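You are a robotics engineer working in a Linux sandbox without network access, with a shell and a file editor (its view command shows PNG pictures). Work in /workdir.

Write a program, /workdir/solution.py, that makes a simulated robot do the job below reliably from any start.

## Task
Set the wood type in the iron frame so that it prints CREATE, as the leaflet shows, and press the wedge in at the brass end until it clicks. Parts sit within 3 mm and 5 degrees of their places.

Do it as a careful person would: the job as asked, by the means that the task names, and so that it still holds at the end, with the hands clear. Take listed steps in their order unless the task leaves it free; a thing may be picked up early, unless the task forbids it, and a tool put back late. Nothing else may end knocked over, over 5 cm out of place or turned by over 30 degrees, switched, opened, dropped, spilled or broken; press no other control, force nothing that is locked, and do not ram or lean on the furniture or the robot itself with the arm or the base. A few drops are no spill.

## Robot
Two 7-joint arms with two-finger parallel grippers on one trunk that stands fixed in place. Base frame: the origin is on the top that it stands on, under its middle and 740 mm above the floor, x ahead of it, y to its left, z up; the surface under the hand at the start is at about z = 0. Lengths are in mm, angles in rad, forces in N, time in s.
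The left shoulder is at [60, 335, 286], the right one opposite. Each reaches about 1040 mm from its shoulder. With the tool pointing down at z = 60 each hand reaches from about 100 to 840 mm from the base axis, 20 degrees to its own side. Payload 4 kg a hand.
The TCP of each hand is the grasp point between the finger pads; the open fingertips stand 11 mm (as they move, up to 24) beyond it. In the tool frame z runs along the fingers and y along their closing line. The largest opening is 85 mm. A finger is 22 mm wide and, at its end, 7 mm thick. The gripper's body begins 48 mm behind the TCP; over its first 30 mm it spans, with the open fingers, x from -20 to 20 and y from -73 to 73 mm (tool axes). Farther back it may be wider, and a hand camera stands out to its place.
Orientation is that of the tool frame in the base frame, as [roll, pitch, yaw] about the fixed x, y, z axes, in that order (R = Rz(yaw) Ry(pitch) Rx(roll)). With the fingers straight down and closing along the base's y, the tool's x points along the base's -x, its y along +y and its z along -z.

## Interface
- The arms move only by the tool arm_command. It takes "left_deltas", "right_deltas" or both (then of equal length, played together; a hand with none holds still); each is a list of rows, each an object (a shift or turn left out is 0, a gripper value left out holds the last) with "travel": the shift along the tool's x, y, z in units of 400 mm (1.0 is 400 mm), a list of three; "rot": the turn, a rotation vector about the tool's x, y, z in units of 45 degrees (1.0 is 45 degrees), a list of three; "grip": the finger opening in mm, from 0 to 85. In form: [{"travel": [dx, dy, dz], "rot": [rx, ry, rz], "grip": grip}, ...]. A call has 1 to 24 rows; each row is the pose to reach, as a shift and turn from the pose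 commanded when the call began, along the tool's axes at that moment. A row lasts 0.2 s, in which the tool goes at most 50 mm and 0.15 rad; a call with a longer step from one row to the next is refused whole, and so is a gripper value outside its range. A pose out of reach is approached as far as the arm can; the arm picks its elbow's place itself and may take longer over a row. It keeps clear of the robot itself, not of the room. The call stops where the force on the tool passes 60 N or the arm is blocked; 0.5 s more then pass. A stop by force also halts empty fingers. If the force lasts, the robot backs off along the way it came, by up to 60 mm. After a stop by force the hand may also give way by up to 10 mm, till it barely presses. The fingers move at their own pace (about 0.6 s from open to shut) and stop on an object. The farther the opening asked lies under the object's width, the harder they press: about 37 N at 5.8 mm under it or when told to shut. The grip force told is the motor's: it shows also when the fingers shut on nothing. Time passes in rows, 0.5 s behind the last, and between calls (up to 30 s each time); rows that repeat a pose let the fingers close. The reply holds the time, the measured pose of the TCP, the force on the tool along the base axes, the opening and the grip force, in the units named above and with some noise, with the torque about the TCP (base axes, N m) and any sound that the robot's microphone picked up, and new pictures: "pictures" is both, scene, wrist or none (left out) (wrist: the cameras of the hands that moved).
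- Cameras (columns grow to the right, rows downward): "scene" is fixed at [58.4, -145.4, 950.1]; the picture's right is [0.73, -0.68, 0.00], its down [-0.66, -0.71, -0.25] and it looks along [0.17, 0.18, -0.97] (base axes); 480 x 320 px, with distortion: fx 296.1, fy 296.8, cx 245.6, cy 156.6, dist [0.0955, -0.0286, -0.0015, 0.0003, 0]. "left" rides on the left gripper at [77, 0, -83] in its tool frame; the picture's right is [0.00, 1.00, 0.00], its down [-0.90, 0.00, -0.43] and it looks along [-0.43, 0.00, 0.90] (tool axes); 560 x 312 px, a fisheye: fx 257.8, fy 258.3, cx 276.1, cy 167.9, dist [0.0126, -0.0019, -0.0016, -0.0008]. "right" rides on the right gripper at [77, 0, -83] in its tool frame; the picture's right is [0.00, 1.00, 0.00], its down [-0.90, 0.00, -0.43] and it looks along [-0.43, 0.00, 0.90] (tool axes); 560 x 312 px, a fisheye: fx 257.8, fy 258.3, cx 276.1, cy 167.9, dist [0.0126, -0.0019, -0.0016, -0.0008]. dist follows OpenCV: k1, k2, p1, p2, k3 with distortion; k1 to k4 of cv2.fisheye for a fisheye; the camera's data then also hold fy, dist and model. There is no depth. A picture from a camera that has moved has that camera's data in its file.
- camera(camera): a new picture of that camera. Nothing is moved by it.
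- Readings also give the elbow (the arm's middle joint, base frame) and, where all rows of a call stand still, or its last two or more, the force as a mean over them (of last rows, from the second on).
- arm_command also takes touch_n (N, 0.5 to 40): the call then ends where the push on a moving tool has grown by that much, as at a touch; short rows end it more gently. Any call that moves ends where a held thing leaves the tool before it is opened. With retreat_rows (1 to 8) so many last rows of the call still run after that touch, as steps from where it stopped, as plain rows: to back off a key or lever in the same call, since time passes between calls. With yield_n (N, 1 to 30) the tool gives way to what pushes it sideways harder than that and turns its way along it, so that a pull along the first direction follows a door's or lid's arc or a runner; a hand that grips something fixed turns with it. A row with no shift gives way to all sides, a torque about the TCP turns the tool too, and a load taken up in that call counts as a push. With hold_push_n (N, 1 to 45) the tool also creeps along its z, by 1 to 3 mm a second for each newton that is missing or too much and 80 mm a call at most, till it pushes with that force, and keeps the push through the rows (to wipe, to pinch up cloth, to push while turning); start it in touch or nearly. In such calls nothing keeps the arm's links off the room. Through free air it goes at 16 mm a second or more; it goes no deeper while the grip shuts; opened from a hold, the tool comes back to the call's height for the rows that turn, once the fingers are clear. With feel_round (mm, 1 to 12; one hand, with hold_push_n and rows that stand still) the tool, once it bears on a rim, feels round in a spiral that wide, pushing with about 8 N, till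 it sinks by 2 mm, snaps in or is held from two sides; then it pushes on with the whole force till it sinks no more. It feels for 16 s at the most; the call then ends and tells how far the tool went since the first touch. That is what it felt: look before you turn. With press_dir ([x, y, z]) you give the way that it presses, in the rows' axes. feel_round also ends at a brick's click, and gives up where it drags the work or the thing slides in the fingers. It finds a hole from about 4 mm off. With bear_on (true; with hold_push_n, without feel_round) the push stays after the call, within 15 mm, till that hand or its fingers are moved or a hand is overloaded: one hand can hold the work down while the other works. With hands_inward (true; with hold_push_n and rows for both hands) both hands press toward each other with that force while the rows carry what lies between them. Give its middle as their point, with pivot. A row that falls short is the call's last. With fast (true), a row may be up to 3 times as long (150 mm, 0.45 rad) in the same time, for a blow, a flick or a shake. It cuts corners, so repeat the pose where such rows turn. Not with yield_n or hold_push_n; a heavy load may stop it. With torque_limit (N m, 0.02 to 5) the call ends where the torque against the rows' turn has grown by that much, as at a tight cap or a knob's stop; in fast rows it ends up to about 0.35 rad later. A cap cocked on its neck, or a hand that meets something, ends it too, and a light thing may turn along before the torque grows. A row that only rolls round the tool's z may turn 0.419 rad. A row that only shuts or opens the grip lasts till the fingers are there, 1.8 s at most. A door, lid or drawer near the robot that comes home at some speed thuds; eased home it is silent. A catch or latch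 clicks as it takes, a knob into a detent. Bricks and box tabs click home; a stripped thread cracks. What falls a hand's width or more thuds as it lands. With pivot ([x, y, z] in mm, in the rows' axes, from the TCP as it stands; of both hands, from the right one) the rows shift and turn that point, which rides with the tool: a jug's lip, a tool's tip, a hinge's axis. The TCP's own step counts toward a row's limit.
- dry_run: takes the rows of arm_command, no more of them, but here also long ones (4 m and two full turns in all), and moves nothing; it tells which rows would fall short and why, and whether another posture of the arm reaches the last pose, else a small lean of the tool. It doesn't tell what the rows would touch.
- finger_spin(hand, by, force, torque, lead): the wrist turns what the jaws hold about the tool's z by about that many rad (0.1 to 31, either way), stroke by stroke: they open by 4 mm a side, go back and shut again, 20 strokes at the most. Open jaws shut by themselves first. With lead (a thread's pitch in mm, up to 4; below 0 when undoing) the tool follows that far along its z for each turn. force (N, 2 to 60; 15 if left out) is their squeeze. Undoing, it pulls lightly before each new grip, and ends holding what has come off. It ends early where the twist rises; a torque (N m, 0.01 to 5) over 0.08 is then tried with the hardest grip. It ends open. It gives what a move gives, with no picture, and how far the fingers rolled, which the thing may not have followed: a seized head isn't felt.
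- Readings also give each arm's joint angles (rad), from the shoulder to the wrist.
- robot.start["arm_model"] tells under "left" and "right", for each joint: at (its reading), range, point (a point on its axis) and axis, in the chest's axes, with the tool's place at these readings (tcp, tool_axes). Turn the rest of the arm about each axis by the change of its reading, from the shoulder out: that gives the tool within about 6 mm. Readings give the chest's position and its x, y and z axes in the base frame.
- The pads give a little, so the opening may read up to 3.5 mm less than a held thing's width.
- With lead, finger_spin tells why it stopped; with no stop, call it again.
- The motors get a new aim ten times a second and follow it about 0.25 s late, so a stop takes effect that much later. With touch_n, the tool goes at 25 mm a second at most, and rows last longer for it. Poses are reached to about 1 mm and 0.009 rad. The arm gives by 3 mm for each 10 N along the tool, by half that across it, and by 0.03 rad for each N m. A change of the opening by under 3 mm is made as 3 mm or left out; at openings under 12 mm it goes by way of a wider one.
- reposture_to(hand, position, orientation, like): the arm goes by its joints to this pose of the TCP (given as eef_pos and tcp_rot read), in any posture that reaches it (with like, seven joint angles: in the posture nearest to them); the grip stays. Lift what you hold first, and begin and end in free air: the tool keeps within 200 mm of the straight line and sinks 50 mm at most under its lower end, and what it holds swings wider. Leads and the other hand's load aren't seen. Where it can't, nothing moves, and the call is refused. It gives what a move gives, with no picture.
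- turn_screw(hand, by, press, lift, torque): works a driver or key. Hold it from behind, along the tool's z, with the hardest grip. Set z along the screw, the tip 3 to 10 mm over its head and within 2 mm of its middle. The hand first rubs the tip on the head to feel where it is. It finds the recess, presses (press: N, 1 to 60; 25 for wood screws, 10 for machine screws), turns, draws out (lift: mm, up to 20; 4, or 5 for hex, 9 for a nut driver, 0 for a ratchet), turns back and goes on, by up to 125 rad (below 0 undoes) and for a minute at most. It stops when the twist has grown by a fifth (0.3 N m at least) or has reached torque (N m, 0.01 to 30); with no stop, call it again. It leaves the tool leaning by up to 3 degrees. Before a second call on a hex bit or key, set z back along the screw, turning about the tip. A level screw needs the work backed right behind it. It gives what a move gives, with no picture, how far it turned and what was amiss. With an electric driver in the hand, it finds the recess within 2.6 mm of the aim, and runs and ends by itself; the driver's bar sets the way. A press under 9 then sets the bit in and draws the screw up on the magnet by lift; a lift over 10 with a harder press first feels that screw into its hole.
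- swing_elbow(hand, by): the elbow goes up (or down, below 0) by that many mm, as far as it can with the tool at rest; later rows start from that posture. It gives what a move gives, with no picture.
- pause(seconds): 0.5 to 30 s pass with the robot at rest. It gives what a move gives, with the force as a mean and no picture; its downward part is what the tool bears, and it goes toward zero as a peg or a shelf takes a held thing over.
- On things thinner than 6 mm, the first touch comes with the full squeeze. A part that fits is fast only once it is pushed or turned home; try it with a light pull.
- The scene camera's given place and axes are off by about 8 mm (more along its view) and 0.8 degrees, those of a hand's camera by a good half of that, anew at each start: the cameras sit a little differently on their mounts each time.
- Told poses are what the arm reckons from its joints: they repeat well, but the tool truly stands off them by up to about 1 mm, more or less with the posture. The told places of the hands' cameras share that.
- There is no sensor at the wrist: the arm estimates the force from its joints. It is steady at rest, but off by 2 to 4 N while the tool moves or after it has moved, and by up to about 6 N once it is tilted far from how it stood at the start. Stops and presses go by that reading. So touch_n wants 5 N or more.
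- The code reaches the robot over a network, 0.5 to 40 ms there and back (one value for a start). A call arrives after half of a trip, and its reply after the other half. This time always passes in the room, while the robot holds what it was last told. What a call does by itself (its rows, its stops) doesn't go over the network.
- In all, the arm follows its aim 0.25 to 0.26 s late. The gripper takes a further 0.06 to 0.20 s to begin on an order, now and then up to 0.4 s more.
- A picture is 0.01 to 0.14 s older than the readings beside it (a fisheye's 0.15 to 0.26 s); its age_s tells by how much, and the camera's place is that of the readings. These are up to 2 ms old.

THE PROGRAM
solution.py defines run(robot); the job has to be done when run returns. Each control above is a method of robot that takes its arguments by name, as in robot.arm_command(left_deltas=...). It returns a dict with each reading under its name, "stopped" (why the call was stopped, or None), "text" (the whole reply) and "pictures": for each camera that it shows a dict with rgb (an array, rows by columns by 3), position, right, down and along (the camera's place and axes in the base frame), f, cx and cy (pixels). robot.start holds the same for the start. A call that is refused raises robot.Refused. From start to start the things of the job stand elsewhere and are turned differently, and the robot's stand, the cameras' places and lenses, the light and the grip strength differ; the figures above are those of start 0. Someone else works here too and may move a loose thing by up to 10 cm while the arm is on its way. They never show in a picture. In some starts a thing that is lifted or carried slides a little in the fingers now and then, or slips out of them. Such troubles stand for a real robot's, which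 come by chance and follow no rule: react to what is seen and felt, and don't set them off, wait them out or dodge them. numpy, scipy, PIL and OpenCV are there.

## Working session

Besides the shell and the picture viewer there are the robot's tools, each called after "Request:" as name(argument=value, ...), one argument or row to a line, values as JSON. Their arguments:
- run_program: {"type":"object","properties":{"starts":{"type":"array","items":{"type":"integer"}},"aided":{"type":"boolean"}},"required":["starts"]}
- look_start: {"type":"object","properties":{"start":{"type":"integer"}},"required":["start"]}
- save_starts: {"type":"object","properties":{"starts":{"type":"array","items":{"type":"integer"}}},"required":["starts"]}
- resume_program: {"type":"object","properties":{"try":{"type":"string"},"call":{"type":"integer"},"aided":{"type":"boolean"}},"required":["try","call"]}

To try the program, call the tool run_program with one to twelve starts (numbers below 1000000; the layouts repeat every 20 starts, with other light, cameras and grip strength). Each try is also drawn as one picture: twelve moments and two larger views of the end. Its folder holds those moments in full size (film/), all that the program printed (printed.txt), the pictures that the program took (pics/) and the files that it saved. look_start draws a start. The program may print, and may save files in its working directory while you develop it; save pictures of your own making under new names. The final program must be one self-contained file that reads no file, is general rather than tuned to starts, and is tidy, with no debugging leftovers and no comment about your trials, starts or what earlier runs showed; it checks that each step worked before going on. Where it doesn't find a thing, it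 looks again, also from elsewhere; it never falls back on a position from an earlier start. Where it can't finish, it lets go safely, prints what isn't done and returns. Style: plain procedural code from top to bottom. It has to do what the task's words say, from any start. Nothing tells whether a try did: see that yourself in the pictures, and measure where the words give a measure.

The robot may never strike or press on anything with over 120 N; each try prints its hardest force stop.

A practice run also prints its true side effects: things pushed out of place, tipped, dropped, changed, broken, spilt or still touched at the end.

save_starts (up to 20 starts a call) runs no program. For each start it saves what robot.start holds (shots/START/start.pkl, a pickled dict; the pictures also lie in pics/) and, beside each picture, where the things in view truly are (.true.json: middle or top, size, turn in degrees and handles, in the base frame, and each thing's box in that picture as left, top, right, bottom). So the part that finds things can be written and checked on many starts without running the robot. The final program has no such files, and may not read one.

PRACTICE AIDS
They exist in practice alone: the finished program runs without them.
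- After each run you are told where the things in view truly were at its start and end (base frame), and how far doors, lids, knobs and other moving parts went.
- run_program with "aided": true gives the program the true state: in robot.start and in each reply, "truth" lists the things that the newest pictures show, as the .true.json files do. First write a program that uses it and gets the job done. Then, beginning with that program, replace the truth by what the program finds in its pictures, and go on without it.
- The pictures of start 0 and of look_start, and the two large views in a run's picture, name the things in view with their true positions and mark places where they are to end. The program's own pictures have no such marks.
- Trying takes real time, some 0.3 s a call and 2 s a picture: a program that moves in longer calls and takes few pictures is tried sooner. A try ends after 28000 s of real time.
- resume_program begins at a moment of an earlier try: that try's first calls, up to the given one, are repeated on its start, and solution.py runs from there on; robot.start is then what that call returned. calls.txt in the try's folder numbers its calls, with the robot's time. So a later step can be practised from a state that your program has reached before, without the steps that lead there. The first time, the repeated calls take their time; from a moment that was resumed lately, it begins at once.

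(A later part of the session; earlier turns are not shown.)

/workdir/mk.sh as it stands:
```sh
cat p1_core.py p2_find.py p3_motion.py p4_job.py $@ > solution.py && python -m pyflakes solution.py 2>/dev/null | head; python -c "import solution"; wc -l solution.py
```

Request:
run_program(
  starts=[9150,9158,52306,52308],
  aided=true,
)

```text
start 9150: the program ran to its end; ended at 625 s after 420 calls; force stops 0; side effects: none; picture: runs/049_start9150/film.png
truly, at the start (base frame, mm): iron type frame middle [321.0, 20.0, 9.0], turned -166.0 degrees; letter c block middle [269.0, -121.0, 17.0], turned -82.0 degrees; letter r block middle [355.0, 241.0, 17.0], turned -101.0 degrees; letter e block middle [274.0, 312.0, 17.0], turned -1.0 degrees; letter a block middle [275.0, 240.0, 17.0], turned -87.0 degrees; letter t block middle [347.0, -119.0, 17.0], turned 84.0 degrees; letter e block middle [274.0, -192.0, 17.0], turned -100.0 degrees; flower block middle [356.0, 313.0, 17.0], turned -76.0 degrees; red wedge middle [352.0, -191.0, 16.0], turned -80.0 degrees; wedge tray middle [332.0, -188.0, 6.0], turned -88.0 degrees; word stamp leaflet middle [611.0, 35.0, 133.0], turned -89.0 degrees; letter tray middle [336.0, 312.0, 6.0], turned -91.0 degrees; letter n block middle [275.0, -262.0, 17.0], turned -79.0 degrees; letter k block middle [281.0, 382.0, 17.0], turned -98.0 degrees; pink t-shirt middle [315.0, 607.0, 22.0], its own corners (two of the hem, then the upper outer ends) [[338.0, 557.0, 3.0], [309.0, 611.0, 2.0], [377.0, 640.0, 1.0], [200.0, 563.0, 2.0]], the middle of its top edge [280.0, 652.0, 2.0], 22% lying open
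truly, at the end (base frame, mm): iron type frame middle [321.0, 20.0, 9.0], turned -166.0 degrees; letter c block middle [245.0, 0.0, 20.0], turned -166.0 degrees; letter r block middle [269.0, 6.0, 20.0], turned -166.0 degrees; letter e block middle [364.0, 31.0, 20.0], turned -166.0 degrees; letter a block middle [316.0, 19.0, 20.0], turned -166.0 degrees; letter t block middle [341.0, 25.0, 20.0], turned -166.0 degrees; letter e block middle [293.0, 12.0, 20.0], turned -166.0 degrees; flower block middle [384.0, 36.0, 20.0], turned -166.0 degrees; red wedge middle [402.0, 40.0, 19.0], turned 14.0 degrees; letter k block middle [281.0, 382.0, 17.0], turned -98.0 degrees; pink t-shirt middle [315.0, 607.0, 22.0], its own corners (two of the hem, then the upper outer ends) [[338.0, 557.0, 3.0], [309.0, 611.0, 2.0], [377.0, 640.0, 1.0], [200.0, 563.0, 2.0]], the middle of its top edge [280.0, 652.0, 2.0], 22% lying open; letter tray middle [336.0, 312.0, 6.0], turned -91.0 degrees
9
  pick [273.1 313.3  14.   -3.1   0. ]
    swing r [283.1, -156.2, 597.1] -> [257.9, -140.1, 605.0] [-0.4  0.4  0.3]
     fit seat E [ 1.5 -0.7] 0.0° m0.83
     fit seat frame [0.  0.1] 0.1° m0.96
  seat True
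     fit check_line frame [0.  0.3] -0.1° m0.73
  line C+0 R+0 E-1 A-0 T-1 E-2
  advance True
STEP #321 flower pic 43 setbacks 0
    swing reposture right None [ 0.9  0.4  0.1  1.3 -0.   1.5  0.9] [-0.3  0.2  0.1  1.3 -0.   1.6  1.6] 3.7
    swing park right True [-0.3  0.2  0.1  1.3 -0.   1.6  1.6]
  plan_setting left [356.7 317.2  14.    1.8   0. ] -> [388.1  37.1  16.    0.2  -0. ] gap 48
     fit pick flower [0.2 0.4] 0.2° m0.93
  pick [355.9 317.8  14.    1.8   0. ]
     fit seat flower [-0.1 -1.1] 0.0° m0.83
     fit seat frame [-0.  -0.4] -0.0° m0.95
  seat True
    swing l [297.1, 243.9, 623.0] -> [282.0, 230.0, 629.1] [0. 0. 0.]
    swing l [282.0, 230.0, 629.1] -> [262.2, 211.0, 635.0] [0.2 0.2 0. ]
     fit check_line frame [-0.4 -0.1] 0.1° m0.80
  line C+0 R+0 E-1 A+1 T-0 E-1 f-1
  advance True
STEP #352 wedge pic 46 setbacks 0
    swing l [139.9, 30.0, 570.0] -> [153.0, 39.0, 575.0] [0.2 0.  0.2]
    swing reposture left None [ 1.1  0.4  0.6  1.3 -0.2  1.5 -1. ] [-0.3  0.2  0.1  1.3 -0.   1.6  1.6] 9.0
    swing park left True [-0.3  0.2  0.1  1.3 -0.   1.6  1.6]
  examine wedge(353.1 -190.4 15.8 100° m0.73)
     truth red wedge [352.0, -191.0, 16.0] -80.0 tilt 0
  plan_setting right [ 354.2 -196.8   14.    -1.4    0. ] -> [407.7  42.8  16.    0.3  -0. ] gap 47
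     fit pick wedge [1.3 0.2] 0.3° m0.84
  pick [ 353.9 -195.5   14.    -1.4    0. ]
    swing r [334.1, -210.2, 582.1] -> [263.9, -151.0, 606.9] [0.5 0.  0.5]
     fit seat wedge [-1.1 -0.9] 0.0° m0.55
     fit seat frame [0.2 0.2] -0.1° m0.97
  seat True
     fit check_line frame [0.  0.1] -0.1° m0.76
  line C+0 R+0 E-1 A-0 T-0 E-1 f-1 w-0
  advance True
    >#409 press_wedge r None snap [404.2, 42.8, 52.5] [-4.9, -3.4, 24.6] 25
    SHORT #410 rise right [406.9  43.6  70.    0.2   0. ] [406.5  42.3  56.6   0.2   0. ] [ 0.7  0.7 -0.1  1.6  0.1  0.8  2.5] [270.9, -147.9, 602.1]
  press_wedge True
     fit check_line frame [-0.5  0.1] 0.0° m0.71
  line C+0 R+0 E-1 A+1 T-0 E-1 f-1 w-0
    swing reposture right None [ 1.   0.4  0.4  1.3 -0.1  1.5  1. ] [-0.3  0.2  0.1  1.3 -0.   1.6  1.6] 4.1
    swing park right True [-0.3  0.2  0.1  1.3 -0.   1.6  1.6]
CREATE is set and the wedge has clicked.
pictures 54 cpu 114 widest elbow {'left': 462.2, 'right': 362.2}
..........

start 9158: the program ran to its end; ended at 605 s after 428 calls; force stops 0; side effects: none; picture: runs/049_start9158/film.png
truly, at the start (base frame, mm): iron type frame middle [322.0, 91.0, 9.0], turned 11.0 degrees; letter c block middle [297.0, -142.0, 17.0], turned -86.0 degrees; letter r block middle [340.0, 230.0, 17.0], turned -102.0 degrees; letter e block middle [260.0, 302.0, 17.0], turned -2.0 degrees; letter a block middle [260.0, 230.0, 17.0], turned -88.0 degrees; letter t block middle [375.0, -147.0, 17.0], turned 80.0 degrees; letter e block middle [296.0, -214.0, 17.0], turned -104.0 degrees; flower block middle [342.0, 302.0, 17.0], turned -77.0 degrees; red wedge middle [374.0, -219.0, 16.0], turned -84.0 degrees; word stamp leaflet middle [613.0, 10.0, 133.0],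 turned -89.0 degrees; wedge tray middle [354.0, -214.0, 6.0], turned -92.0 degrees; letter tray middle [322.0, 300.0, 6.0], turned -92.0 degrees; letter n block middle [292.0, -284.0, 17.0], turned -83.0 degrees; letter k block middle [268.0, 372.0, 17.0], turned -99.0 degrees
truly, at the end (base frame, mm): iron type frame middle [322.0, 91.0, 9.0], turned 11.0 degrees; letter c block middle [399.0, 106.0, 20.0], turned 11.0 degrees; letter r block middle [375.0, 101.0, 20.0], turned 11.0 degrees; letter e block middle [279.0, 83.0, 20.0], turned 11.0 degrees; letter a block middle [327.0, 92.0, 20.0], turned 11.0 degrees; letter t block middle [302.0, 88.0, 20.0], turned 11.0 degrees; letter e block middle [351.0, 97.0, 20.0], turned 11.0 degrees; flower block middle [258.0, 79.0, 20.0], turned 11.0 degrees; red wedge middle [241.0, 76.0, 19.0], turned -170.0 degrees; letter k block middle [268.0, 372.0, 17.0], turned -99.0 degrees; pink t-shirt middle [315.0, 607.0, 22.0], its own corners (two of the hem, then the upper outer ends) [[338.0, 556.0, 3.0], [309.0, 611.0, 2.0], [377.0, 639.0, 1.0], [200.0, 563.0, 2.0]], the middle of its top edge [280.0, 652.0, 2.0], 22% lying open; letter tray middle [322.0, 300.0, 6.0], turned -92.0 degrees
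 m0.85
  line C+0 R+0 E-1 A-0 T-1
  advance True
STEP #306 E pic 40 setbacks 0
  plan_setting right [258.6 302.4  14.   -3.2   0. ] -> [277.8  82.3  16.   -3.   -0. ] gap 48
     fit pick E [ 0.6 -0.1] 0.5° m0.90
  pick [258.2 302.1  14.   -3.2   0. ]
     fit seat E [-0.1  0.7] 0.0° m0.74
     fit seat frame [0.  0.2] -0.1° m0.96
  seat True
     fit check_line frame [-0.4 -0.4] 0.1° m0.82
  line C+0 R-0 E-1 A-0 T-1 E-1
  advance True
STEP #331 flower pic 43 setbacks 0
    swing reposture right None [ 0.8  0.4  0.   1.3 -0.   1.5  0.8] [-0.3  0.2  0.   1.3 -0.   1.6  1.6] 3.8
    swing park right True [-0.3  0.2  0.   1.3 -0.   1.6  1.6]
  plan_setting left [342.3 304.5  14.    1.8   0. ] -> [255.8  77.7  16.    3.3  -0. ] gap 48
     fit pick flower [0.1 0. ] 0.7° m0.84
  pick [342.3 305.4  14.    1.8   0. ]
     fit seat flower [ 0.9 -0.5] 0.0° m0.78
     fit seat frame [0.  0.4] -0.3° m0.99
  seat True
     fit check_line frame [0.4 0.5] -0.1° m0.85
  line C+0 R+0 E-1 A-0 T-1 E-1 f-2
  advance True
STEP #360 wedge pic 46 setbacks 0
    swing reposture left None [ 1.1  0.4  0.5  1.3 -0.2  1.5 -1. ] [-0.3  0.2  0.   1.3 -0.   1.6  1.6] 8.2
    swing park left True [-0.3  0.2  0.   1.3 -0.   1.6  1.6]
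  examine wedge(375.0 -218.6 16.0 96° m0.82)
     truth red wedge [374.0, -219.0, 16.0] -84.0 tilt 0
  plan_setting right [ 375.7 -225.1   14.    -1.5    0. ] -> [236.2  75.4  16.   -3.   -0. ] gap 47
     fit pick wedge [0.7 0.1] -0.2° m0.85
  pick [ 375.5 -224.4   14.    -1.5    0. ]
     fit seat wedge [-0.5  0.5] 0.0° m0.64
     fit seat frame [-0.1 -0.4] 0.1° m0.98
  seat True
     fit check_line frame [-0.4  0. ] 0.1° m0.81
  line C+0 R-0 E-1 A+1 T+0 E-1 f-1 w-0
  advance True
    swing r [237.9, -145.8, 619.1] -> [222.1, -139.9, 624.0] [0.2 0.2 0.1]
    >#416 press_wedge r None snap [236.9, 77.1, 52.9] [-0.3, -7.4, 24.0] 25
    SHORT #417 rise right [237.6  76.   70.    0.2  -0. ] [237.1  75.1  60.    0.2  -0. ] [ 0.9  0.6 -0.4  1.8  0.4  0.7  1.8] [224.0, -139.0, 622.9]
  press_wedge True
    swing r [223.0, -145.1, 626.9] -> [196.1, -133.9, 631.8] [ 0.   0.4 -0.4]
     fit check_line frame [ 0.3 -0.3] -0.1° m0.86
  line C-0 R+0 E-1 A-0 T-1 E-1 f-1 w-0
    swing reposture right None [ 0.9  0.4  0.2  1.3 -0.1  1.5  0.8] [-0.3  0.2  0.   1.3 -0.   1.6  1.6] 3.9
    swing park right True [-0.3  0.2  0.   1.3 -0.   1.6  1.6]
CREATE is set and the wedge has clicked.
pictures 54 cpu 86 widest elbow {'left': 455.0, 'right': 391.0}
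..........

start 52306: the program ran to its end; ended at 642 s after 434 calls; force stops 0; side effects: none; picture: runs/049_start52306/film.png
truly, at the start (base frame, mm): iron type frame middle [292.0, 65.0, 9.0], turned 88.0 degrees; letter c block middle [268.0, -176.0, 17.0], turned -82.0 degrees; letter r block middle [360.0, 275.0, 17.0], turned -95.0 degrees; letter e block middle [273.0, 337.0, 17.0], turned 5.0 degrees; letter a block middle [281.0, 266.0, 17.0], turned -81.0 degrees; letter t block middle [346.0, -176.0, 17.0], turned 84.0 degrees; letter e block middle [272.0, -248.0, 17.0], turned -100.0 degrees; flower block middle [354.0, 346.0, 17.0], turned -70.0 degrees; red wedge middle [350.0, -248.0, 16.0], turned -80.0 degrees; letter tray middle [334.0, 343.0, 6.0], turned -85.0 degrees; word stamp leaflet middle [584.0, 39.0, 133.0], turned -90.0 degrees; letter k block middle [272.0, 407.0, 17.0], turned -92.0 degrees; wedge tray middle [330.0, -244.0, 6.0], turned -88.0 degrees; letter n block middle [272.0, -318.0, 17.0], turned -79.0 degrees; pink t-shirt middle [315.0, 607.0, 22.0], its own corners (two of the hem, then the upper outer ends) [[338.0, 557.0, 3.0], [309.0, 611.0, 2.0], [377.0, 640.0, 1.0], [200.0, 563.0, 2.0]], the middle of its top edge [280.0, 652.0, 2.0], 22% lying open
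truly, at the end (base frame, mm): iron type frame middle [292.0, 65.0, 9.0], turned 88.0 degrees; letter c block middle [295.0, 144.0, 20.0], turned 88.0 degrees; letter r block middle [294.0, 119.0, 20.0], turned 88.0 degrees; letter e block middle [291.0, 21.0, 20.0], turned 88.0 degrees; letter a block middle [293.0, 70.0, 20.0], turned 88.0 degrees; letter t block middle [292.0, 44.0, 20.0], turned 88.0 degrees; letter e block middle [294.0, 95.0, 20.0], turned 88.0 degrees; flower block middle [290.0, 0.0, 20.0], turned -92.0 degrees; red wedge middle [290.0, -18.0, 19.0], turned -91.0 degrees; letter k block middle [272.0, 407.0, 17.0], turned -92.0 degrees; letter tray middle [334.0, 343.0, 6.0], turned -85.0 degrees; pink t-shirt middle [315.0, 607.0, 22.0], its own corners (two of the hem, then the upper outer ends) [[338.0, 557.0, 3.0], [309.0, 611.0, 2.0], [377.0, 640.0, 1.0], [200.0, 563.0, 2.0]], the middle of its top edge [280.0, 652.0, 2.0], 22% lying open; letter n block middle [272.0, -318.0, 17.0], turned -79.0 degrees
0.  -0.2]
     fit seat T [-0.1  0.5] 0.0° m0.71
     fit seat frame [-0.   0.4] -0.0° m0.95
  seat True
     fit check_line frame [-0.1 -0.2] 0.1° m0.83
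  line C-0 R-0 E+0 A+1 T-1
  advance True
STEP #313 E pic 40 setbacks 0
  plan_setting right [269.1 338.5  14.   -3.1   0. ] -> [291.8  20.1  16.   -1.6  -0. ] gap 48
     fit pick E [ 0.7 -0.1] 2.5° m0.89
  pick [270.8 338.5  14.   -3.1   0. ]
     fit seat E [2.2 0.7] 0.0° m0.78
     fit seat frame [-0.  0.] 0.0° m0.97
  seat True
     fit check_line frame [ 0.1 -0.2] -0.1° m0.84
  line C-0 R+0 E+0 A+1 T-1 E-1
  advance True
STEP #338 flower pic 43 setbacks 0
    swing reposture right None [ 1.   0.4  0.3  1.3 -0.1  1.5 -1. ] [-0.3  0.2  0.1  1.3 -0.   1.6  1.6] 8.1
    swing park right True [-0.3  0.2  0.1  1.3 -0.   1.6  1.6]
  plan_setting left [355.4 343.3  14.    1.9   0. ] -> [291.3  -1.9  16.    1.5  -0. ] gap 48
     fit pick flower [0.6 0.6] -0.1° m0.89
  pick [355.6 344.   14.    1.9   0. ]
     fit seat flower [-0.4 -1.2] 0.0° m0.73
     fit seat frame [ 2.2 -0.2] -0.1° m0.73
  seat True
     fit check_line frame [-2.7  0.1] -0.0° m0.80
  line C+0 R+0 E-0 A+0 T-0 E-1 f-1
  advance True
STEP #368 wedge pic 46 setbacks 0
    swing reposture left None [ 1.   0.4  0.4  1.3 -0.1  1.5 -1.1] [-0.3  0.2  0.   1.3 -0.   1.6  1.6] 8.5
    swing park left True [-0.3  0.2  0.   1.3 -0.   1.6  1.6]
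  examine wedge(350.8 -246.8 15.6 99° m0.79)
     truth red wedge [350.0, -248.0, 16.0] -80.0 tilt 0
  plan_setting right [ 351.8 -253.2   14.    -1.4    0. ] -> [290.6 -22.4  16.   -1.6  -0. ] gap 47
     fit pick wedge [ 1.1 -0. ] 0.3° m0.86
  pick [ 351.7 -252.    14.    -1.4    0. ]
     fit seat wedge [-0.4  0.6] 0.0° m0.74
     fit seat frame [0.4 0.3] 0.2° m0.97
  seat True
     fit check_line frame [ 0.1 -0.1] -0.0° m0.86
  line C-0 R-0 E-0 A+0 T+0 E-1 f-1 w+0
  advance True
    >#423 press_wedge r None snap [289.9, -21.8, 52.7] [-1.6, -5.5, 25.2] 25
    SHORT #424 rise right [291.5 -21.5  70.   -1.6   0. ] [290.6 -21.3  61.7  -1.6   0. ] [ 0.9  0.5 -0.1  2.   0.1  0.6  0.6] [199.2, -176.9, 652.0]
  press_wedge True
     fit check_line frame [-0.1 -0.2] -0.0° m0.81
  line C-0 R-0 E+0 A+0 T-1 E-1 f-1 w+0
    swing reposture right None [ 1.1  0.4  0.5  1.3 -0.2  1.5 -0.9] [-0.3  0.2  0.   1.3 -0.   1.6  1.6] 7.9
    swing park right True [-0.3  0.2  0.   1.3 -0.   1.6  1.6]
CREATE is set and the wedge has clicked.
pictures 54 cpu 89 widest elbow {'left': 478.2, 'right': 363.1}
..........

start 52308: the program ran to its end; ended at 516 s after 377 calls; force stops 0; side effects: none; picture: runs/049_start52308/film.png
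truly, at the start (base frame, mm): iron type frame middle [260.0, 60.0, 9.0], turned 59.0 degrees; letter c block middle [271.0, -182.0, 17.0], turned -76.0 degrees; letter r block middle [359.0, 266.0, 17.0], turned -104.0 degrees; letter e block middle [281.0, 341.0, 17.0], turned -4.0 degrees; letter a block middle [279.0, 269.0, 17.0], turned -90.0 degrees; letter t block middle [348.0, -173.0, 17.0], turned 90.0 degrees; letter e block middle [283.0, -253.0, 17.0], turned -94.0 degrees; flower block middle [363.0, 338.0, 17.0], turned -79.0 degrees; red wedge middle [361.0, -244.0, 16.0], turned -74.0 degrees; word stamp leaflet middle [603.0, 26.0, 133.0], turned -92.0 degrees; wedge tray middle [340.0, -243.0, 6.0], turned -82.0 degrees; letter tray middle [343.0, 337.0, 6.0], turned -94.0 degrees; letter n block middle [291.0, -323.0, 17.0], turned -73.0 degrees; letter k block middle [291.0, 411.0, 17.0], turned -101.0 degrees
truly, at the end (base frame, mm): iron type frame middle [261.0, 61.0, 9.0], turned 59.0 degrees; letter c block middle [301.0, 128.0, 20.0], turned 59.0 degrees; letter r block middle [288.0, 107.0, 20.0], turned 59.0 degrees; letter e block middle [238.0, 24.0, 20.0], turned 59.0 degrees; letter a block middle [263.0, 65.0, 20.0], turned 59.0 degrees; letter t block middle [250.0, 43.0, 20.0], turned 59.0 degrees; letter e block middle [276.0, 86.0, 20.0], turned 59.0 degrees; flower block middle [227.0, 5.0, 20.0], turned 59.0 degrees; red wedge middle [218.0, -10.0, 19.0], turned -121.0 degrees; letter k block middle [291.0, 411.0, 17.0], turned -101.0 degrees; letter tray middle [343.0, 337.0, 6.0], turned -94.0 degrees; pink t-shirt middle [315.0, 607.0, 22.0], its own corners (two of the hem, then the upper outer ends) [[338.0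, 556.0, 3.0], [309.0, 611.0, 2.0], [377.0, 639.0, 1.0], [200.0, 563.0, 2.0]], the middle of its top edge [280.0, 652.0, 2.0], 22% lying open; letter n block middle [291.0, -323.0, 17.0], turned -73.0 degrees
ks 0
  plan_setting right [278.5 340.8  14.   -3.2   0. ] -> [237.8  21.5  16.   -2.1  -0. ] gap 48
     fit pick E [0.7 0.2] 0.7° m0.91
  pick [279.3 341.   14.   -3.2   0. ]
     fit seat E [-0.1 -0.2] 0.0° m0.82
     fit seat frame [-0.   0.3] 0.0° m0.97
  seat True
     fit check_line frame [ 0.1 -0.2] 0.0° m0.84
  line C-0 R-0 E-1 A-0 T-1 E-2
  advance True
STEP #278 flower pic 36 setbacks 0
    swing reposture right None [ 0.6  0.4 -0.2  1.2  0.1  1.5  1.5] [-0.3  0.2  0.   1.3 -0.   1.6  1.6] 3.2
    swing park right True [-0.3  0.2  0.   1.3 -0.   1.6  1.6]
  plan_setting left [362.4 340.8  14.    1.7   0. ] -> [226.4   2.7  16.    4.2  -0. ] gap 48
     fit pick flower [-0.1  0.4] 1.4° m0.94
  pick [362.7 341.   14.    1.8   0. ]
     fit seat flower [-1.2 -0.8] 0.0° m0.82
     fit seat frame [-0.   0.3] 0.0° m0.97
  seat True
    swing l [57.2, 112.0, 645.9] -> [111.0, 146.1, 660.9] [ 0.2 -0.2  0.1]
     fit check_line frame [-0.3  0. ] 0.1° m0.86
  line C-0 R-0 E-0 A+0 T-1 E-1 f-2
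  advance True
STEP #309 wedge pic 39 setbacks 0
    swing l [271.2, 130.0, 589.1] -> [254.8, 121.8, 594.9] [0.  0.5 0.3]
    swing l [298.1, 51.0, 491.0] -> [256.9, 30.9, 506.8] [-0.1 -0.1  0.2]
    swing reposture left None [ 1.2  0.4  0.7  1.3 -0.3  1.6 -1. ] [-0.3  0.2  0.   1.3 -0.   1.6  1.6] 8.2
    swing park left True [-0.3  0.2  0.   1.3 -0.   1.6  1.6]
  examine wedge(361.1 -244.2 15.7 106° m0.85)
     truth red wedge [360.0, -244.0, 16.0] -74.0 tilt 0
  plan_setting right [ 362.9 -250.4   14.    -1.3    0. ] -> [215.8 -14.7  16.   -2.1  -0. ] gap 47
     fit pick wedge [ 0.4 -0.1] -0.1° m0.94
  pick [ 362.9 -250.    14.    -1.3    0. ]
     fit seat wedge [0.3 0.2] 0.0° m0.80
     fit seat frame [-0.3 -0. ] -0.1° m0.97
  seat True
     fit check_line frame [ 0.5 -0.3] 0.0° m0.85
  line C-0 R-0 E-1 A-1 T-1 E-1 f-1 w+0
  advance True
    >#366 press_wedge r None snap [216.6, -12.6, 53.0] [-2.5, -4.1, 24.9] 25
    SHORT #367 rise right [216.5 -13.5  70.   -2.1   0. ] [216.8 -14.7  60.6  -2.1   0. ] [ 1.2  0.5  0.1  2.1 -0.1  0.5  0. ] [140.3, -159.0, 662.1]
  press_wedge True
     fit check_line frame [-0.   0.1] -0.0° m0.90
  line C-1 R-0 E-1 A-1 T-1 E-1 f-1 w+0
    swing reposture right None [ 0.6  0.4 -0.3  1.2  0.1  1.5  1.4] [-0.3  0.2  0.   1.3 -0.   1.6  1.6] 3.1
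    swing park right True [-0.3  0.2  0.   1.3 -0.   1.6  1.6]
CREATE is set and the wedge has clicked.
pictures 47 cpu 57 widest elbow {'left': 401.0, 'right': 359.1}
..........
```

```bash
cd /workdir && sh mk.sh && awk 'length>120{print FILENAME": "FNR}' solution.py; grep -n "open(\|pickle\|truth\|GAIN\|Spy" solution.py; cp solution.py bak/final_v5.py; diff bak/final_v4.py solution.py
```

```text
1337 solution.py
360c360
<     """For each y, the least x of the white leaflet's foot near it."""
---
>     """For each y, the least x of the white leaflet's foot near it. It stands behind the trays, unlike mere glare."""
368c368
<         white[np.abs(to_own(tray, grid)[..., :2]).max(axis=-1) < 132] = 0
---
>         white[(grid[..., 0] < tray['pos'][0] + 132) | (np.abs(to_own(tray, grid)[..., :2]).max(axis=-1) < 132)] = 0
412a413,418
> def wedge_along(points, place):
>     """The wedge at a place, with its length along the spread of the points."""
>     x, y = np.linalg.eigh(np.cov(points[:, :2].T))[1][:, 0]
>     return make_body('wedge', place, turn(UP * math.atan2(y, x)))
> 
> 
440,441c446,447
<         red = np.median(redness(rgb)[near]) > 0.4
<         part = make_body('wedge', place, np.eye(3)) if red else read_block(view, place, 12)
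---
>         red = near & (redness(rgb) > 0.4)
>         part = wedge_along(grid[red], place) if red.sum() > near.sum() / 2 else read_block(view, place, 12)
443c449
<         if not red and part['score'] < LEGIBLE:
---
>         if part.get('score', 1) < LEGIBLE:
693,696c699,703
<     """Points on the fingers, their links, the gripper's body, its camera and the wrist, in the tool's axes."""
<     pieces = [((-11, 0, 11), (gap / 2 + 1, gap / 2 + 7), (TIP - 10, TIP)), ((-14, 14), (gap / 2, gap / 2 + 22), (-10,)),
<               ((-20, 20), (0, 25, 50, 73), (-48,)), ((-45, 45), (0, 22, 45), (-140, -110, -80)),
<               ((65, 85, 105), (0, 15, 30), (-70,)), ((-55, 55), (55,), (-WRIST,))]
---
>     """Points on the fingertips, their backing and links, the body, the camera and the wrist, in the tool's axes."""
>     pieces = [((-11, 0, 11), (gap / 2 + 1, gap / 2 + 7), (TIP - 10, TIP)), ((-11, 0, 11), (gap / 2 + 12,), (TIP - 9,)),
>               ((-14, 14), (gap / 2, gap / 2 + 22), (-10,)), ((-20, 20), (0, 25, 50, 73), (-48,)),
>               ((-45, 45), (0, 22, 45), (-140, -110, -80)), ((65, 85, 105), (0, 15, 30), (-70,)),
>               ((-55, 55), (55,), (-WRIST,))]
991c998,999
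<     for shift, gap, depth in itertools.product(shifts, (width + 16, width + 7), (2.5, 1, -1, -3, -5)):
---
>     grips = [(width + room, depth) for depths in ((2.5, 1, -1), (-3, -5)) for room in (16, 7) for depth in depths]
>     for shift, (gap, depth) in itertools.product(shifts, grips):
```

Request:
run_program(
  starts=[83410,83411,83412,83413,83414,83415,83416,83417,83418,83419],
)

```text
start 83410: the program ran to its end; ended at 480 s after 400 calls; force stops 0; side effects: none; picture: runs/050_start83410/film.png
truly, at the start (base frame, mm): iron type frame middle [321.0, 20.0, 9.0], turned -166.0 degrees; letter c block middle [269.0, -121.0, 17.0], turned -82.0 degrees; letter r block middle [355.0, 241.0, 17.0], turned -101.0 degrees; letter e block middle [274.0, 312.0, 17.0], turned -1.0 degrees; letter a block middle [275.0, 240.0, 17.0], turned -87.0 degrees; letter t block middle [347.0, -119.0, 17.0], turned 84.0 degrees; letter e block middle [274.0, -193.0, 17.0], turned -100.0 degrees; flower block middle [356.0, 313.0, 17.0], turned -76.0 degrees; red wedge middle [352.0, -191.0, 16.0], turned -80.0 degrees; wedge tray middle [332.0, -188.0, 6.0], turned -88.0 degrees; word stamp leaflet middle [611.0, 35.0, 133.0], turned -89.0 degrees; letter n block middle [275.0, -263.0, 17.0], turned -79.0 degrees; letter tray middle [336.0, 311.0, 6.0], turned -91.0 degrees; letter k block middle [281.0, 382.0, 17.0], turned -98.0 degrees
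truly, at the end (base frame, mm): iron type frame middle [321.0, 20.0, 9.0], turned -166.0 degrees; letter c block middle [245.0, 1.0, 20.0], turned -166.0 degrees; letter r block middle [269.0, 7.0, 20.0], turned -166.0 degrees; letter e block middle [364.0, 31.0, 20.0], turned -166.0 degrees; letter a block middle [316.0, 19.0, 20.0], turned -166.0 degrees; letter t block middle [341.0, 25.0, 20.0], turned -166.0 degrees; letter e block middle [292.0, 13.0, 20.0], turned -166.0 degrees; flower block middle [384.0, 36.0, 20.0], turned -166.0 degrees; red wedge middle [401.0, 40.0, 19.0], turned 14.0 degrees; letter k block middle [281.0, 382.0, 17.0], turned -98.0 degrees; letter tray middle [336.0, 311.0, 6.0], turned -91.0 degrees
CREATE is set and the wedge has clicked.

start 83411: the program ran to its end; ended at 481 s after 377 calls; force stops 0; side effects: none; picture: runs/050_start83411/film.png
truly, at the start (base frame, mm): iron type frame middle [237.0, 19.0, 9.0], turned 130.0 degrees; letter c block middle [244.0, -162.0, 17.0], turned -85.0 degrees; letter r block middle [304.0, 216.0, 17.0], turned -107.0 degrees; letter e block middle [232.0, 296.0, 17.0], turned -7.0 degrees; letter a block middle [225.0, 224.0, 17.0], turned -93.0 degrees; letter t block middle [322.0, -165.0, 17.0], turned 81.0 degrees; letter e block middle [246.0, -234.0, 17.0], turned -103.0 degrees; flower block middle [313.0, 288.0, 17.0], turned -82.0 degrees; red wedge middle [324.0, -237.0, 16.0], turned -83.0 degrees; word stamp leaflet middle [566.0, 6.0, 133.0], turned -89.0 degrees; letter tray middle [293.0, 288.0, 6.0], turned -97.0 degrees; wedge tray middle [304.0, -233.0, 6.0], turned -91.0 degrees; letter k block middle [247.0, 365.0, 17.0], turned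 -104.0 degrees; letter n block middle [243.0, -304.0, 17.0], turned -82.0 degrees
truly, at the end (base frame, mm): iron type frame middle [237.0, 19.0, 9.0], turned 130.0 degrees; letter c block middle [187.0, 78.0, 20.0], turned 130.0 degrees; letter r block middle [203.0, 59.0, 20.0], turned 130.0 degrees; letter e block middle [266.0, -15.0, 20.0], turned 130.0 degrees; letter a block middle [234.0, 22.0, 20.0], turned 130.0 degrees; letter t block middle [250.0, 3.0, 20.0], turned 130.0 degrees; letter e block middle [218.0, 41.0, 20.0], turned 130.0 degrees; flower block middle [279.0, -31.0, 20.0], turned -50.0 degrees; red wedge middle [291.0, -45.0, 19.0], turned -49.0 degrees; pink t-shirt middle [265.0, 557.0, 22.0], its own corners (two of the hem, then the upper outer ends) [[288.0, 507.0, 3.0], [259.0, 561.0, 2.0], [327.0, 590.0, 1.0], [150.0, 513.0, 2.0]], the middle of its top edge [230.0, 602.0, 2.0], 22% lying open; letter k block middle [247.0, 365.0, 17.0], turned -104.0 degrees
CREATE is set and the wedge has clicked.

start 83412: the program ran to its end; ended at 544 s after 431 calls; force stops 0; side effects: none; picture: runs/050_start83412/film.png
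truly, at the start (base frame, mm): iron type frame middle [211.0, 48.0, 9.0], turned 19.0 degrees; letter c block middle [232.0, -152.0, 17.0], turned -79.0 degrees; letter r block middle [308.0, 184.0, 17.0], turned -104.0 degrees; letter e block middle [231.0, 260.0, 17.0], turned -4.0 degrees; letter a block middle [228.0, 188.0, 17.0], turned -90.0 degrees; letter t block middle [310.0, -148.0, 17.0], turned 87.0 degrees; letter e block middle [240.0, -224.0, 17.0], turned -97.0 degrees; flower block middle [313.0, 256.0, 17.0], turned -79.0 degrees; red wedge middle [318.0, -219.0, 16.0], turned -77.0 degrees; letter tray middle [293.0, 255.0, 6.0], turned -94.0 degrees; word stamp leaflet middle [561.0, -13.0, 133.0], turned -90.0 degrees; letter k block middle [242.0, 329.0, 17.0], turned -101.0 degrees; wedge tray middle [298.0, -217.0, 6.0], turned -85.0 degrees; letter n block middle [244.0, -294.0, 17.0], turned -76.0 degrees
truly, at the end (base frame, mm): iron type frame middle [211.0, 48.0, 9.0], turned 19.0 degrees; letter c block middle [285.0, 74.0, 20.0], turned 19.0 degrees; letter r block middle [261.0, 66.0, 20.0], turned 20.0 degrees; letter e block middle [170.0, 33.0, 20.0], turned 20.0 degrees; letter a block middle [216.0, 49.0, 20.0], turned 20.0 degrees; letter t block middle [192.0, 41.0, 20.0], turned 20.0 degrees; letter e block middle [239.0, 58.0, 20.0], turned 20.0 degrees; flower block middle [150.0, 26.0, 20.0], turned -160.0 degrees; red wedge middle [133.0, 20.0, 19.0], turned -160.0 degrees; pink t-shirt middle [265.0, 557.0, 22.0], its own corners (two of the hem, then the upper outer ends) [[288.0, 507.0, 3.0], [259.0, 561.0, 2.0], [327.0, 590.0, 1.0], [150.0, 513.0, 2.0]], the middle of its top edge [230.0, 602.0, 2.0], 22%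 lying open
CREATE is set and the wedge has clicked.

start 83413: the program ran to its end; ended at 567 s after 434 calls; force stops 0; side effects: none; picture: runs/050_start83413/film.png
truly, at the start (base frame, mm): iron type frame middle [265.0, 5.0, 9.0], turned -137.0 degrees; letter c block middle [229.0, -161.0, 17.0], turned -83.0 degrees; letter r block middle [314.0, 217.0, 17.0], turned -94.0 degrees; letter e block middle [226.0, 279.0, 17.0], turned 6.0 degrees; letter a block middle [235.0, 208.0, 17.0], turned -80.0 degrees; letter t block middle [307.0, -161.0, 17.0], turned 83.0 degrees; letter e block middle [232.0, -233.0, 17.0], turned -101.0 degrees; flower block middle [307.0, 289.0, 17.0], turned -69.0 degrees; red wedge middle [310.0, -233.0, 16.0], turned -81.0 degrees; word stamp leaflet middle [543.0, 46.0, 133.0], turned -88.0 degrees; letter tray middle [287.0, 285.0, 6.0], turned -84.0 degrees; letter k block middle [225.0, 349.0, 17.0], turned -91.0 degrees; wedge tray middle [290.0, -230.0, 6.0], turned -89.0 degrees; letter n block middle [231.0, -303.0, 17.0], turned -80.0 degrees
truly, at the end (base frame, mm): iron type frame middle [265.0, 5.0, 9.0], turned -137.0 degrees; letter c block middle [208.0, -49.0, 20.0], turned -137.0 degrees; letter r block middle [226.0, -32.0, 20.0], turned -137.0 degrees; letter e block middle [298.0, 35.0, 20.0], turned -137.0 degrees; letter a block middle [262.0, 2.0, 20.0], turned -137.0 degrees; letter t block middle [280.0, 19.0, 20.0], turned -137.0 degrees; letter e block middle [244.0, -15.0, 20.0], turned -137.0 degrees; flower block middle [313.0, 49.0, 20.0], turned 43.0 degrees; red wedge middle [326.0, 62.0, 19.0], turned -137.0 degrees; pink t-shirt middle [265.0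, 557.0, 22.0], its own corners (two of the hem, then the upper outer ends) [[288.0, 507.0, 3.0], [259.0, 561.0, 2.0], [327.0, 590.0, 1.0], [150.0, 513.0, 2.0]], the middle of its top edge [230.0, 602.0, 2.0], 22% lying open
CREATE is set and the wedge has clicked.

start 83414: the program ran to its end; ended at 587 s after 446 calls; force stops 0; side effects: none; picture: runs/050_start83414/film.png
truly, at the start (base frame, mm): iron type frame middle [279.0, 19.0, 9.0], turned -49.0 degrees; letter c block middle [240.0, -162.0, 17.0], turned -82.0 degrees; letter r block middle [294.0, 223.0, 17.0], turned -104.0 degrees; letter e block middle [217.0, 299.0, 17.0], turned -4.0 degrees; letter a block middle [214.0, 227.0, 17.0], turned -90.0 degrees; letter t block middle [318.0, -161.0, 17.0], turned 84.0 degrees; letter e block middle [245.0, -234.0, 17.0], turned -100.0 degrees; flower block middle [299.0, 295.0, 17.0], turned -79.0 degrees; red wedge middle [323.0, -233.0, 16.0], turned -80.0 degrees; word stamp leaflet middle [555.0, 42.0, 133.0], turned -87.0 degrees; wedge tray middle [303.0, -230.0, 6.0], turned -88.0 degrees; letter tray middle [279.0, 294.0, 6.0], turned -94.0 degrees; letter n block middle [245.0, -304.0, 17.0], turned -79.0 degrees; letter k block middle [228.0, 368.0, 17.0], turned -101.0 degrees
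truly, at the end (base frame, mm): iron type frame middle [279.0, 19.0, 9.0], turned -49.0 degrees; letter c block middle [330.0, -40.0, 20.0], turned -49.0 degrees; letter r block middle [314.0, -21.0, 20.0], turned -49.0 degrees; letter e block middle [250.0, 52.0, 20.0], turned -49.0 degrees; letter a block middle [282.0, 15.0, 20.0], turned -49.0 degrees; letter t block middle [265.0, 35.0, 20.0], turned -49.0 degrees; letter e block middle [298.0, -3.0, 20.0], turned -49.0 degrees; flower block middle [236.0, 68.0, 20.0], turned 131.0 degrees; red wedge middle [225.0, 82.0, 19.0], turned -48.0 degrees; pink t-shirt middle [265.0, 557.0, 22.0], its own corners (two of the hem, then the upper outer ends) [[288.0, 507.0, 3.0], [259.0, 561.0, 2.0], [327.0, 590.0, 1.0], [150.0, 513.0, 2.0]], the middle of its top edge [230.0, 602.0, 2.0], 22% lying open
CREATE is set and the wedge has clicked.

start 83415: the program ran to its end; ended at 476 s after 378 calls; force stops 0; side effects: none; picture: runs/050_start83415/film.png
truly, at the start (base frame, mm): iron type frame middle [285.0, 29.0, 9.0], turned -22.0 degrees; letter c block middle [214.0, -152.0, 17.0], turned -83.0 degrees; letter r block middle [292.0, 188.0, 17.0], turned -110.0 degrees; letter e block middle [223.0, 271.0, 17.0], turned -10.0 degrees; letter a block middle [213.0, 200.0, 17.0], turned -96.0 degrees; letter t block middle [292.0, -153.0, 17.0], turned 83.0 degrees; letter e block middle [216.0, -224.0, 17.0], turned -101.0 degrees; flower block middle [304.0, 259.0, 17.0], turned -85.0 degrees; red wedge middle [294.0, -225.0, 16.0], turned -81.0 degrees; word stamp leaflet middle [565.0, 24.0, 133.0], turned -89.0 degrees; letter tray middle [284.0, 261.0, 6.0], turned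 -100.0 degrees; letter k block middle [241.0, 339.0, 17.0], turned -107.0 degrees; wedge tray middle [274.0, -221.0, 6.0], turned -89.0 degrees; letter n block middle [215.0, -294.0, 17.0], turned -80.0 degrees
truly, at the end (base frame, mm): iron type frame middle [285.0, 29.0, 9.0], turned -22.0 degrees; letter c block middle [358.0, -1.0, 20.0], turned -22.0 degrees; letter r block middle [335.0, 9.0, 20.0], turned -22.0 degrees; letter e block middle [245.0, 46.0, 20.0], turned -22.0 degrees; letter a block middle [290.0, 27.0, 20.0], turned -22.0 degrees; letter t block middle [266.0, 37.0, 20.0], turned -22.0 degrees; letter e block middle [312.0, 18.0, 20.0], turned -22.0 degrees; flower block middle [225.0, 54.0, 20.0], turned 158.0 degrees; red wedge middle [209.0, 61.0, 19.0], turned 158.0 degrees; pink t-shirt middle [265.0, 557.0, 22.0], its own corners (two of the hem, then the upper outer ends) [[288.0, 507.0, 3.0], [259.0, 561.0, 2.0], [327.0, 590.0, 1.0], [150.0, 513.0, 2.0]], the middle of its top edge [230.0, 602.0, 2.0], 22% lying open
CREATE is set and the wedge has clicked.

start 83416: the program ran to its end; ended at 503 s after 406 calls; force stops 0; side effects: none; picture: runs/050_start83416/film.png
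truly, at the start (base frame, mm): iron type frame middle [287.0, 76.0, 9.0], turned 138.0 degrees; letter c block middle [291.0, -153.0, 17.0], turned -94.0 degrees; letter r block middle [351.0, 235.0, 17.0], turned -99.0 degrees; letter e block middle [268.0, 303.0, 17.0], turned 1.0 degrees; letter a block middle [272.0, 231.0, 17.0], turned -85.0 degrees; letter t block middle [368.0, -169.0, 17.0], turned 72.0 degrees; letter e block middle [280.0, -225.0, 17.0], turned -112.0 degrees; flower block middle [350.0, 307.0, 17.0], turned -74.0 degrees; red wedge middle [357.0, -240.0, 16.0], turned -92.0 degrees; word stamp leaflet middle [613.0, 79.0, 133.0], turned -90.0 degrees; wedge tray middle [338.0, -233.0, 6.0], turned -100.0 degrees; letter tray middle [330.0, 305.0, 6.0], turned -89.0 degrees; letter n block middle [266.0, -293.0, 17.0], turned -91.0 degrees; letter k block middle [273.0, 373.0, 17.0], turned -96.0 degrees
truly, at the end (base frame, mm): iron type frame middle [287.0, 76.0, 9.0], turned 138.0 degrees; letter c block middle [229.0, 129.0, 20.0], turned 138.0 degrees; letter r block middle [248.0, 112.0, 20.0], turned 138.0 degrees; letter e block middle [320.0, 46.0, 20.0], turned 138.0 degrees; letter a block middle [283.0, 79.0, 20.0], turned 138.0 degrees; letter t block middle [302.0, 62.0, 20.0], turned 138.0 degrees; letter e block middle [265.0, 96.0, 20.0], turned 138.0 degrees; flower block middle [335.0, 33.0, 20.0], turned -42.0 degrees; red wedge middle [349.0, 21.0, 19.0], turned -42.0 degrees; letter k block middle [273.0, 373.0, 17.0], turned -96.0 degrees; pink t-shirt middle [315.0, 607.0, 22.0], its own corners (two of the hem, then the upper outer ends) [[338.0, 556.0, 3.0], [309.0, 611.0, 2.0], [377.0, 639.0, 1.0],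 [200.0, 563.0, 2.0]], the middle of its top edge [280.0, 652.0, 2.0], 22% lying open; letter tray middle [330.0, 305.0, 6.0], turned -89.0 degrees
CREATE is set and the wedge has clicked.

start 83417: the program ran to its end; ended at 630 s after 487 calls; force stops 0; side effects: none; picture: runs/050_start83417/film.png
truly, at the start (base frame, mm): iron type frame middle [270.0, -3.0, 9.0], turned 28.0 degrees; letter c block middle [242.0, -188.0, 17.0], turned -82.0 degrees; letter r block middle [318.0, 148.0, 17.0], turned -99.0 degrees; letter e block middle [235.0, 217.0, 17.0], turned 1.0 degrees; letter a block middle [238.0, 145.0, 17.0], turned -85.0 degrees; letter t block middle [320.0, -187.0, 17.0], turned 84.0 degrees; letter e block middle [246.0, -260.0, 17.0], turned -100.0 degrees; flower block middle [317.0, 220.0, 17.0], turned -74.0 degrees; red wedge middle [324.0, -259.0, 16.0], turned -80.0 degrees; word stamp leaflet middle [551.0, -1.0, 133.0], turned -91.0 degrees; wedge tray middle [304.0, -256.0, 6.0], turned -88.0 degrees; letter tray middle [297.0, 217.0, 6.0], turned -89.0 degrees; letter n block middle [246.0, -330.0, 17.0], turned -79.0 degrees; letter k block middle [240.0, 287.0, 17.0], turned -96.0 degrees
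truly, at the end (base frame, mm): iron type frame middle [270.0, -3.0, 9.0], turned 28.0 degrees; letter c block middle [339.0, 34.0, 20.0], turned 28.0 degrees; letter r block middle [317.0, 22.0, 20.0], turned 28.0 degrees; letter e block middle [231.0, -23.0, 20.0], turned 28.0 degrees; letter a block middle [274.0, 0.0, 20.0], turned 28.0 degrees; letter t block middle [252.0, -13.0, 20.0], turned 28.0 degrees; letter e block middle [296.0, 11.0, 20.0], turned 28.0 degrees; flower block middle [212.0, -33.0, 20.0], turned -152.0 degrees; red wedge middle [197.0, -41.0, 19.0], turned -152.0 degrees; pink t-shirt middle [265.0, 557.0, 22.0], its own corners (two of the hem, then the upper outer ends) [[288.0, 507.0, 3.0], [259.0, 561.0, 2.0], [327.0, 590.0, 1.0], [150.0, 513.0, 2.0]], the middle of its top edge [230.0, 602.0, 2.0], 22% lying open
CREATE is set and the wedge has clicked.

start 83418: the program ran to its end; ended at 435 s after 362 calls; force stops 0; side effects: none; picture: runs/050_start83418/film.png
truly, at the start (base frame, mm): iron type frame middle [322.0, 91.0, 9.0], turned 11.0 degrees; letter c block middle [297.0, -142.0, 17.0], turned -86.0 degrees; letter r block middle [340.0, 230.0, 17.0], turned -102.0 degrees; letter e block middle [260.0, 302.0, 17.0], turned -2.0 degrees; letter a block middle [260.0, 230.0, 17.0], turned -88.0 degrees; letter t block middle [375.0, -147.0, 17.0], turned 80.0 degrees; letter e block middle [296.0, -214.0, 17.0], turned -104.0 degrees; flower block middle [342.0, 302.0, 17.0], turned -77.0 degrees; red wedge middle [374.0, -219.0, 16.0], turned -84.0 degrees; word stamp leaflet middle [613.0, 10.0, 133.0], turned -89.0 degrees; wedge tray middle [354.0, -214.0, 6.0], turned -92.0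 degrees; letter n block middle [292.0, -284.0, 17.0], turned -83.0 degrees; letter tray middle [322.0, 300.0, 6.0], turned -92.0 degrees; letter k block middle [268.0, 372.0, 17.0], turned -99.0 degrees
truly, at the end (base frame, mm): iron type frame middle [323.0, 91.0, 9.0], turned 11.0 degrees; letter c block middle [399.0, 106.0, 20.0], turned 11.0 degrees; letter r block middle [375.0, 101.0, 20.0], turned 11.0 degrees; letter e block middle [279.0, 83.0, 20.0], turned 11.0 degrees; letter a block middle [327.0, 92.0, 20.0], turned 11.0 degrees; letter t block middle [302.0, 87.0, 20.0], turned 11.0 degrees; letter e block middle [351.0, 97.0, 20.0], turned 11.0 degrees; flower block middle [258.0, 79.0, 20.0], turned 11.0 degrees; red wedge middle [241.0, 76.0, 19.0], turned -169.0 degrees; letter k block middle [268.0, 372.0, 17.0], turned -99.0 degrees; pink t-shirt middle [315.0, 607.0, 22.0], its own corners (two of the hem, then the upper outer ends) [[338.0, 557.0, 3.0], [309.0, 611.0, 2.0], [377.0, 640.0, 1.0], [200.0, 563.0, 2.0]], the middle of its top edge [280.0, 652.0, 2.0], 22% lying open; letter tray middle [322.0, 300.0, 6.0], turned -92.0 degrees
CREATE is set and the wedge has clicked.

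start 83419: the program ran to its end; ended at 508 s after 381 calls; force stops 0; side effects: none; picture: runs/050_start83419/film.png
truly, at the start (base frame, mm): iron type frame middle [216.0, 15.0, 9.0], turned 69.0 degrees; letter c block middle [241.0, -174.0, 17.0], turned -93.0 degrees; letter r block middle [300.0, 230.0, 17.0], turned -105.0 degrees; letter e block middle [224.0, 306.0, 17.0], turned -5.0 degrees; letter a block middle [221.0, 234.0, 17.0], turned -91.0 degrees; letter t block middle [318.0, -188.0, 17.0], turned 73.0 degrees; letter e block middle [232.0, -245.0, 17.0], turned -111.0 degrees; flower block middle [306.0, 301.0, 17.0], turned -80.0 degrees; red wedge middle [308.0, -260.0, 16.0], turned -91.0 degrees; word stamp leaflet middle [556.0, 4.0, 133.0], turned -89.0 degrees; wedge tray middle [289.0, -253.0, 6.0], turned -99.0 degrees; letter tray middle [286.0, 301.0, 6.0], turned -95.0 degrees; letter n block middle [219.0, -314.0, 17.0], turned -90.0 degrees; letter k block middle [236.0, 375.0, 17.0], turned -102.0 degrees
truly, at the end (base frame, mm): iron type frame middle [216.0, 15.0, 9.0], turned 69.0 degrees; letter c block middle [245.0, 88.0, 20.0], turned 69.0 degrees; letter r block middle [236.0, 65.0, 20.0], turned 69.0 degrees; letter e block middle [200.0, -26.0, 20.0], turned 68.0 degrees; letter a block middle [218.0, 19.0, 20.0], turned 68.0 degrees; letter t block middle [209.0, -5.0, 20.0], turned 68.0 degrees; letter e block middle [227.0, 42.0, 20.0], turned 69.0 degrees; flower block middle [193.0, -46.0, 20.0], turned -112.0 degrees; red wedge middle [186.0, -62.0, 19.0], turned -111.0 degrees; pink t-shirt middle [265.0, 557.0, 22.0], its own corners (two of the hem, then the upper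 outer ends) [[288.0, 507.0, 3.0], [259.0, 561.0, 2.0], [327.0, 590.0, 1.0], [150.0, 513.0, 2.0]], the middle of its top edge [230.0, 602.0, 2.0], 22% lying open; letter k block middle [236.0, 375.0, 17.0], turned -102.0 degrees
CREATE is set and the wedge has clicked.
```

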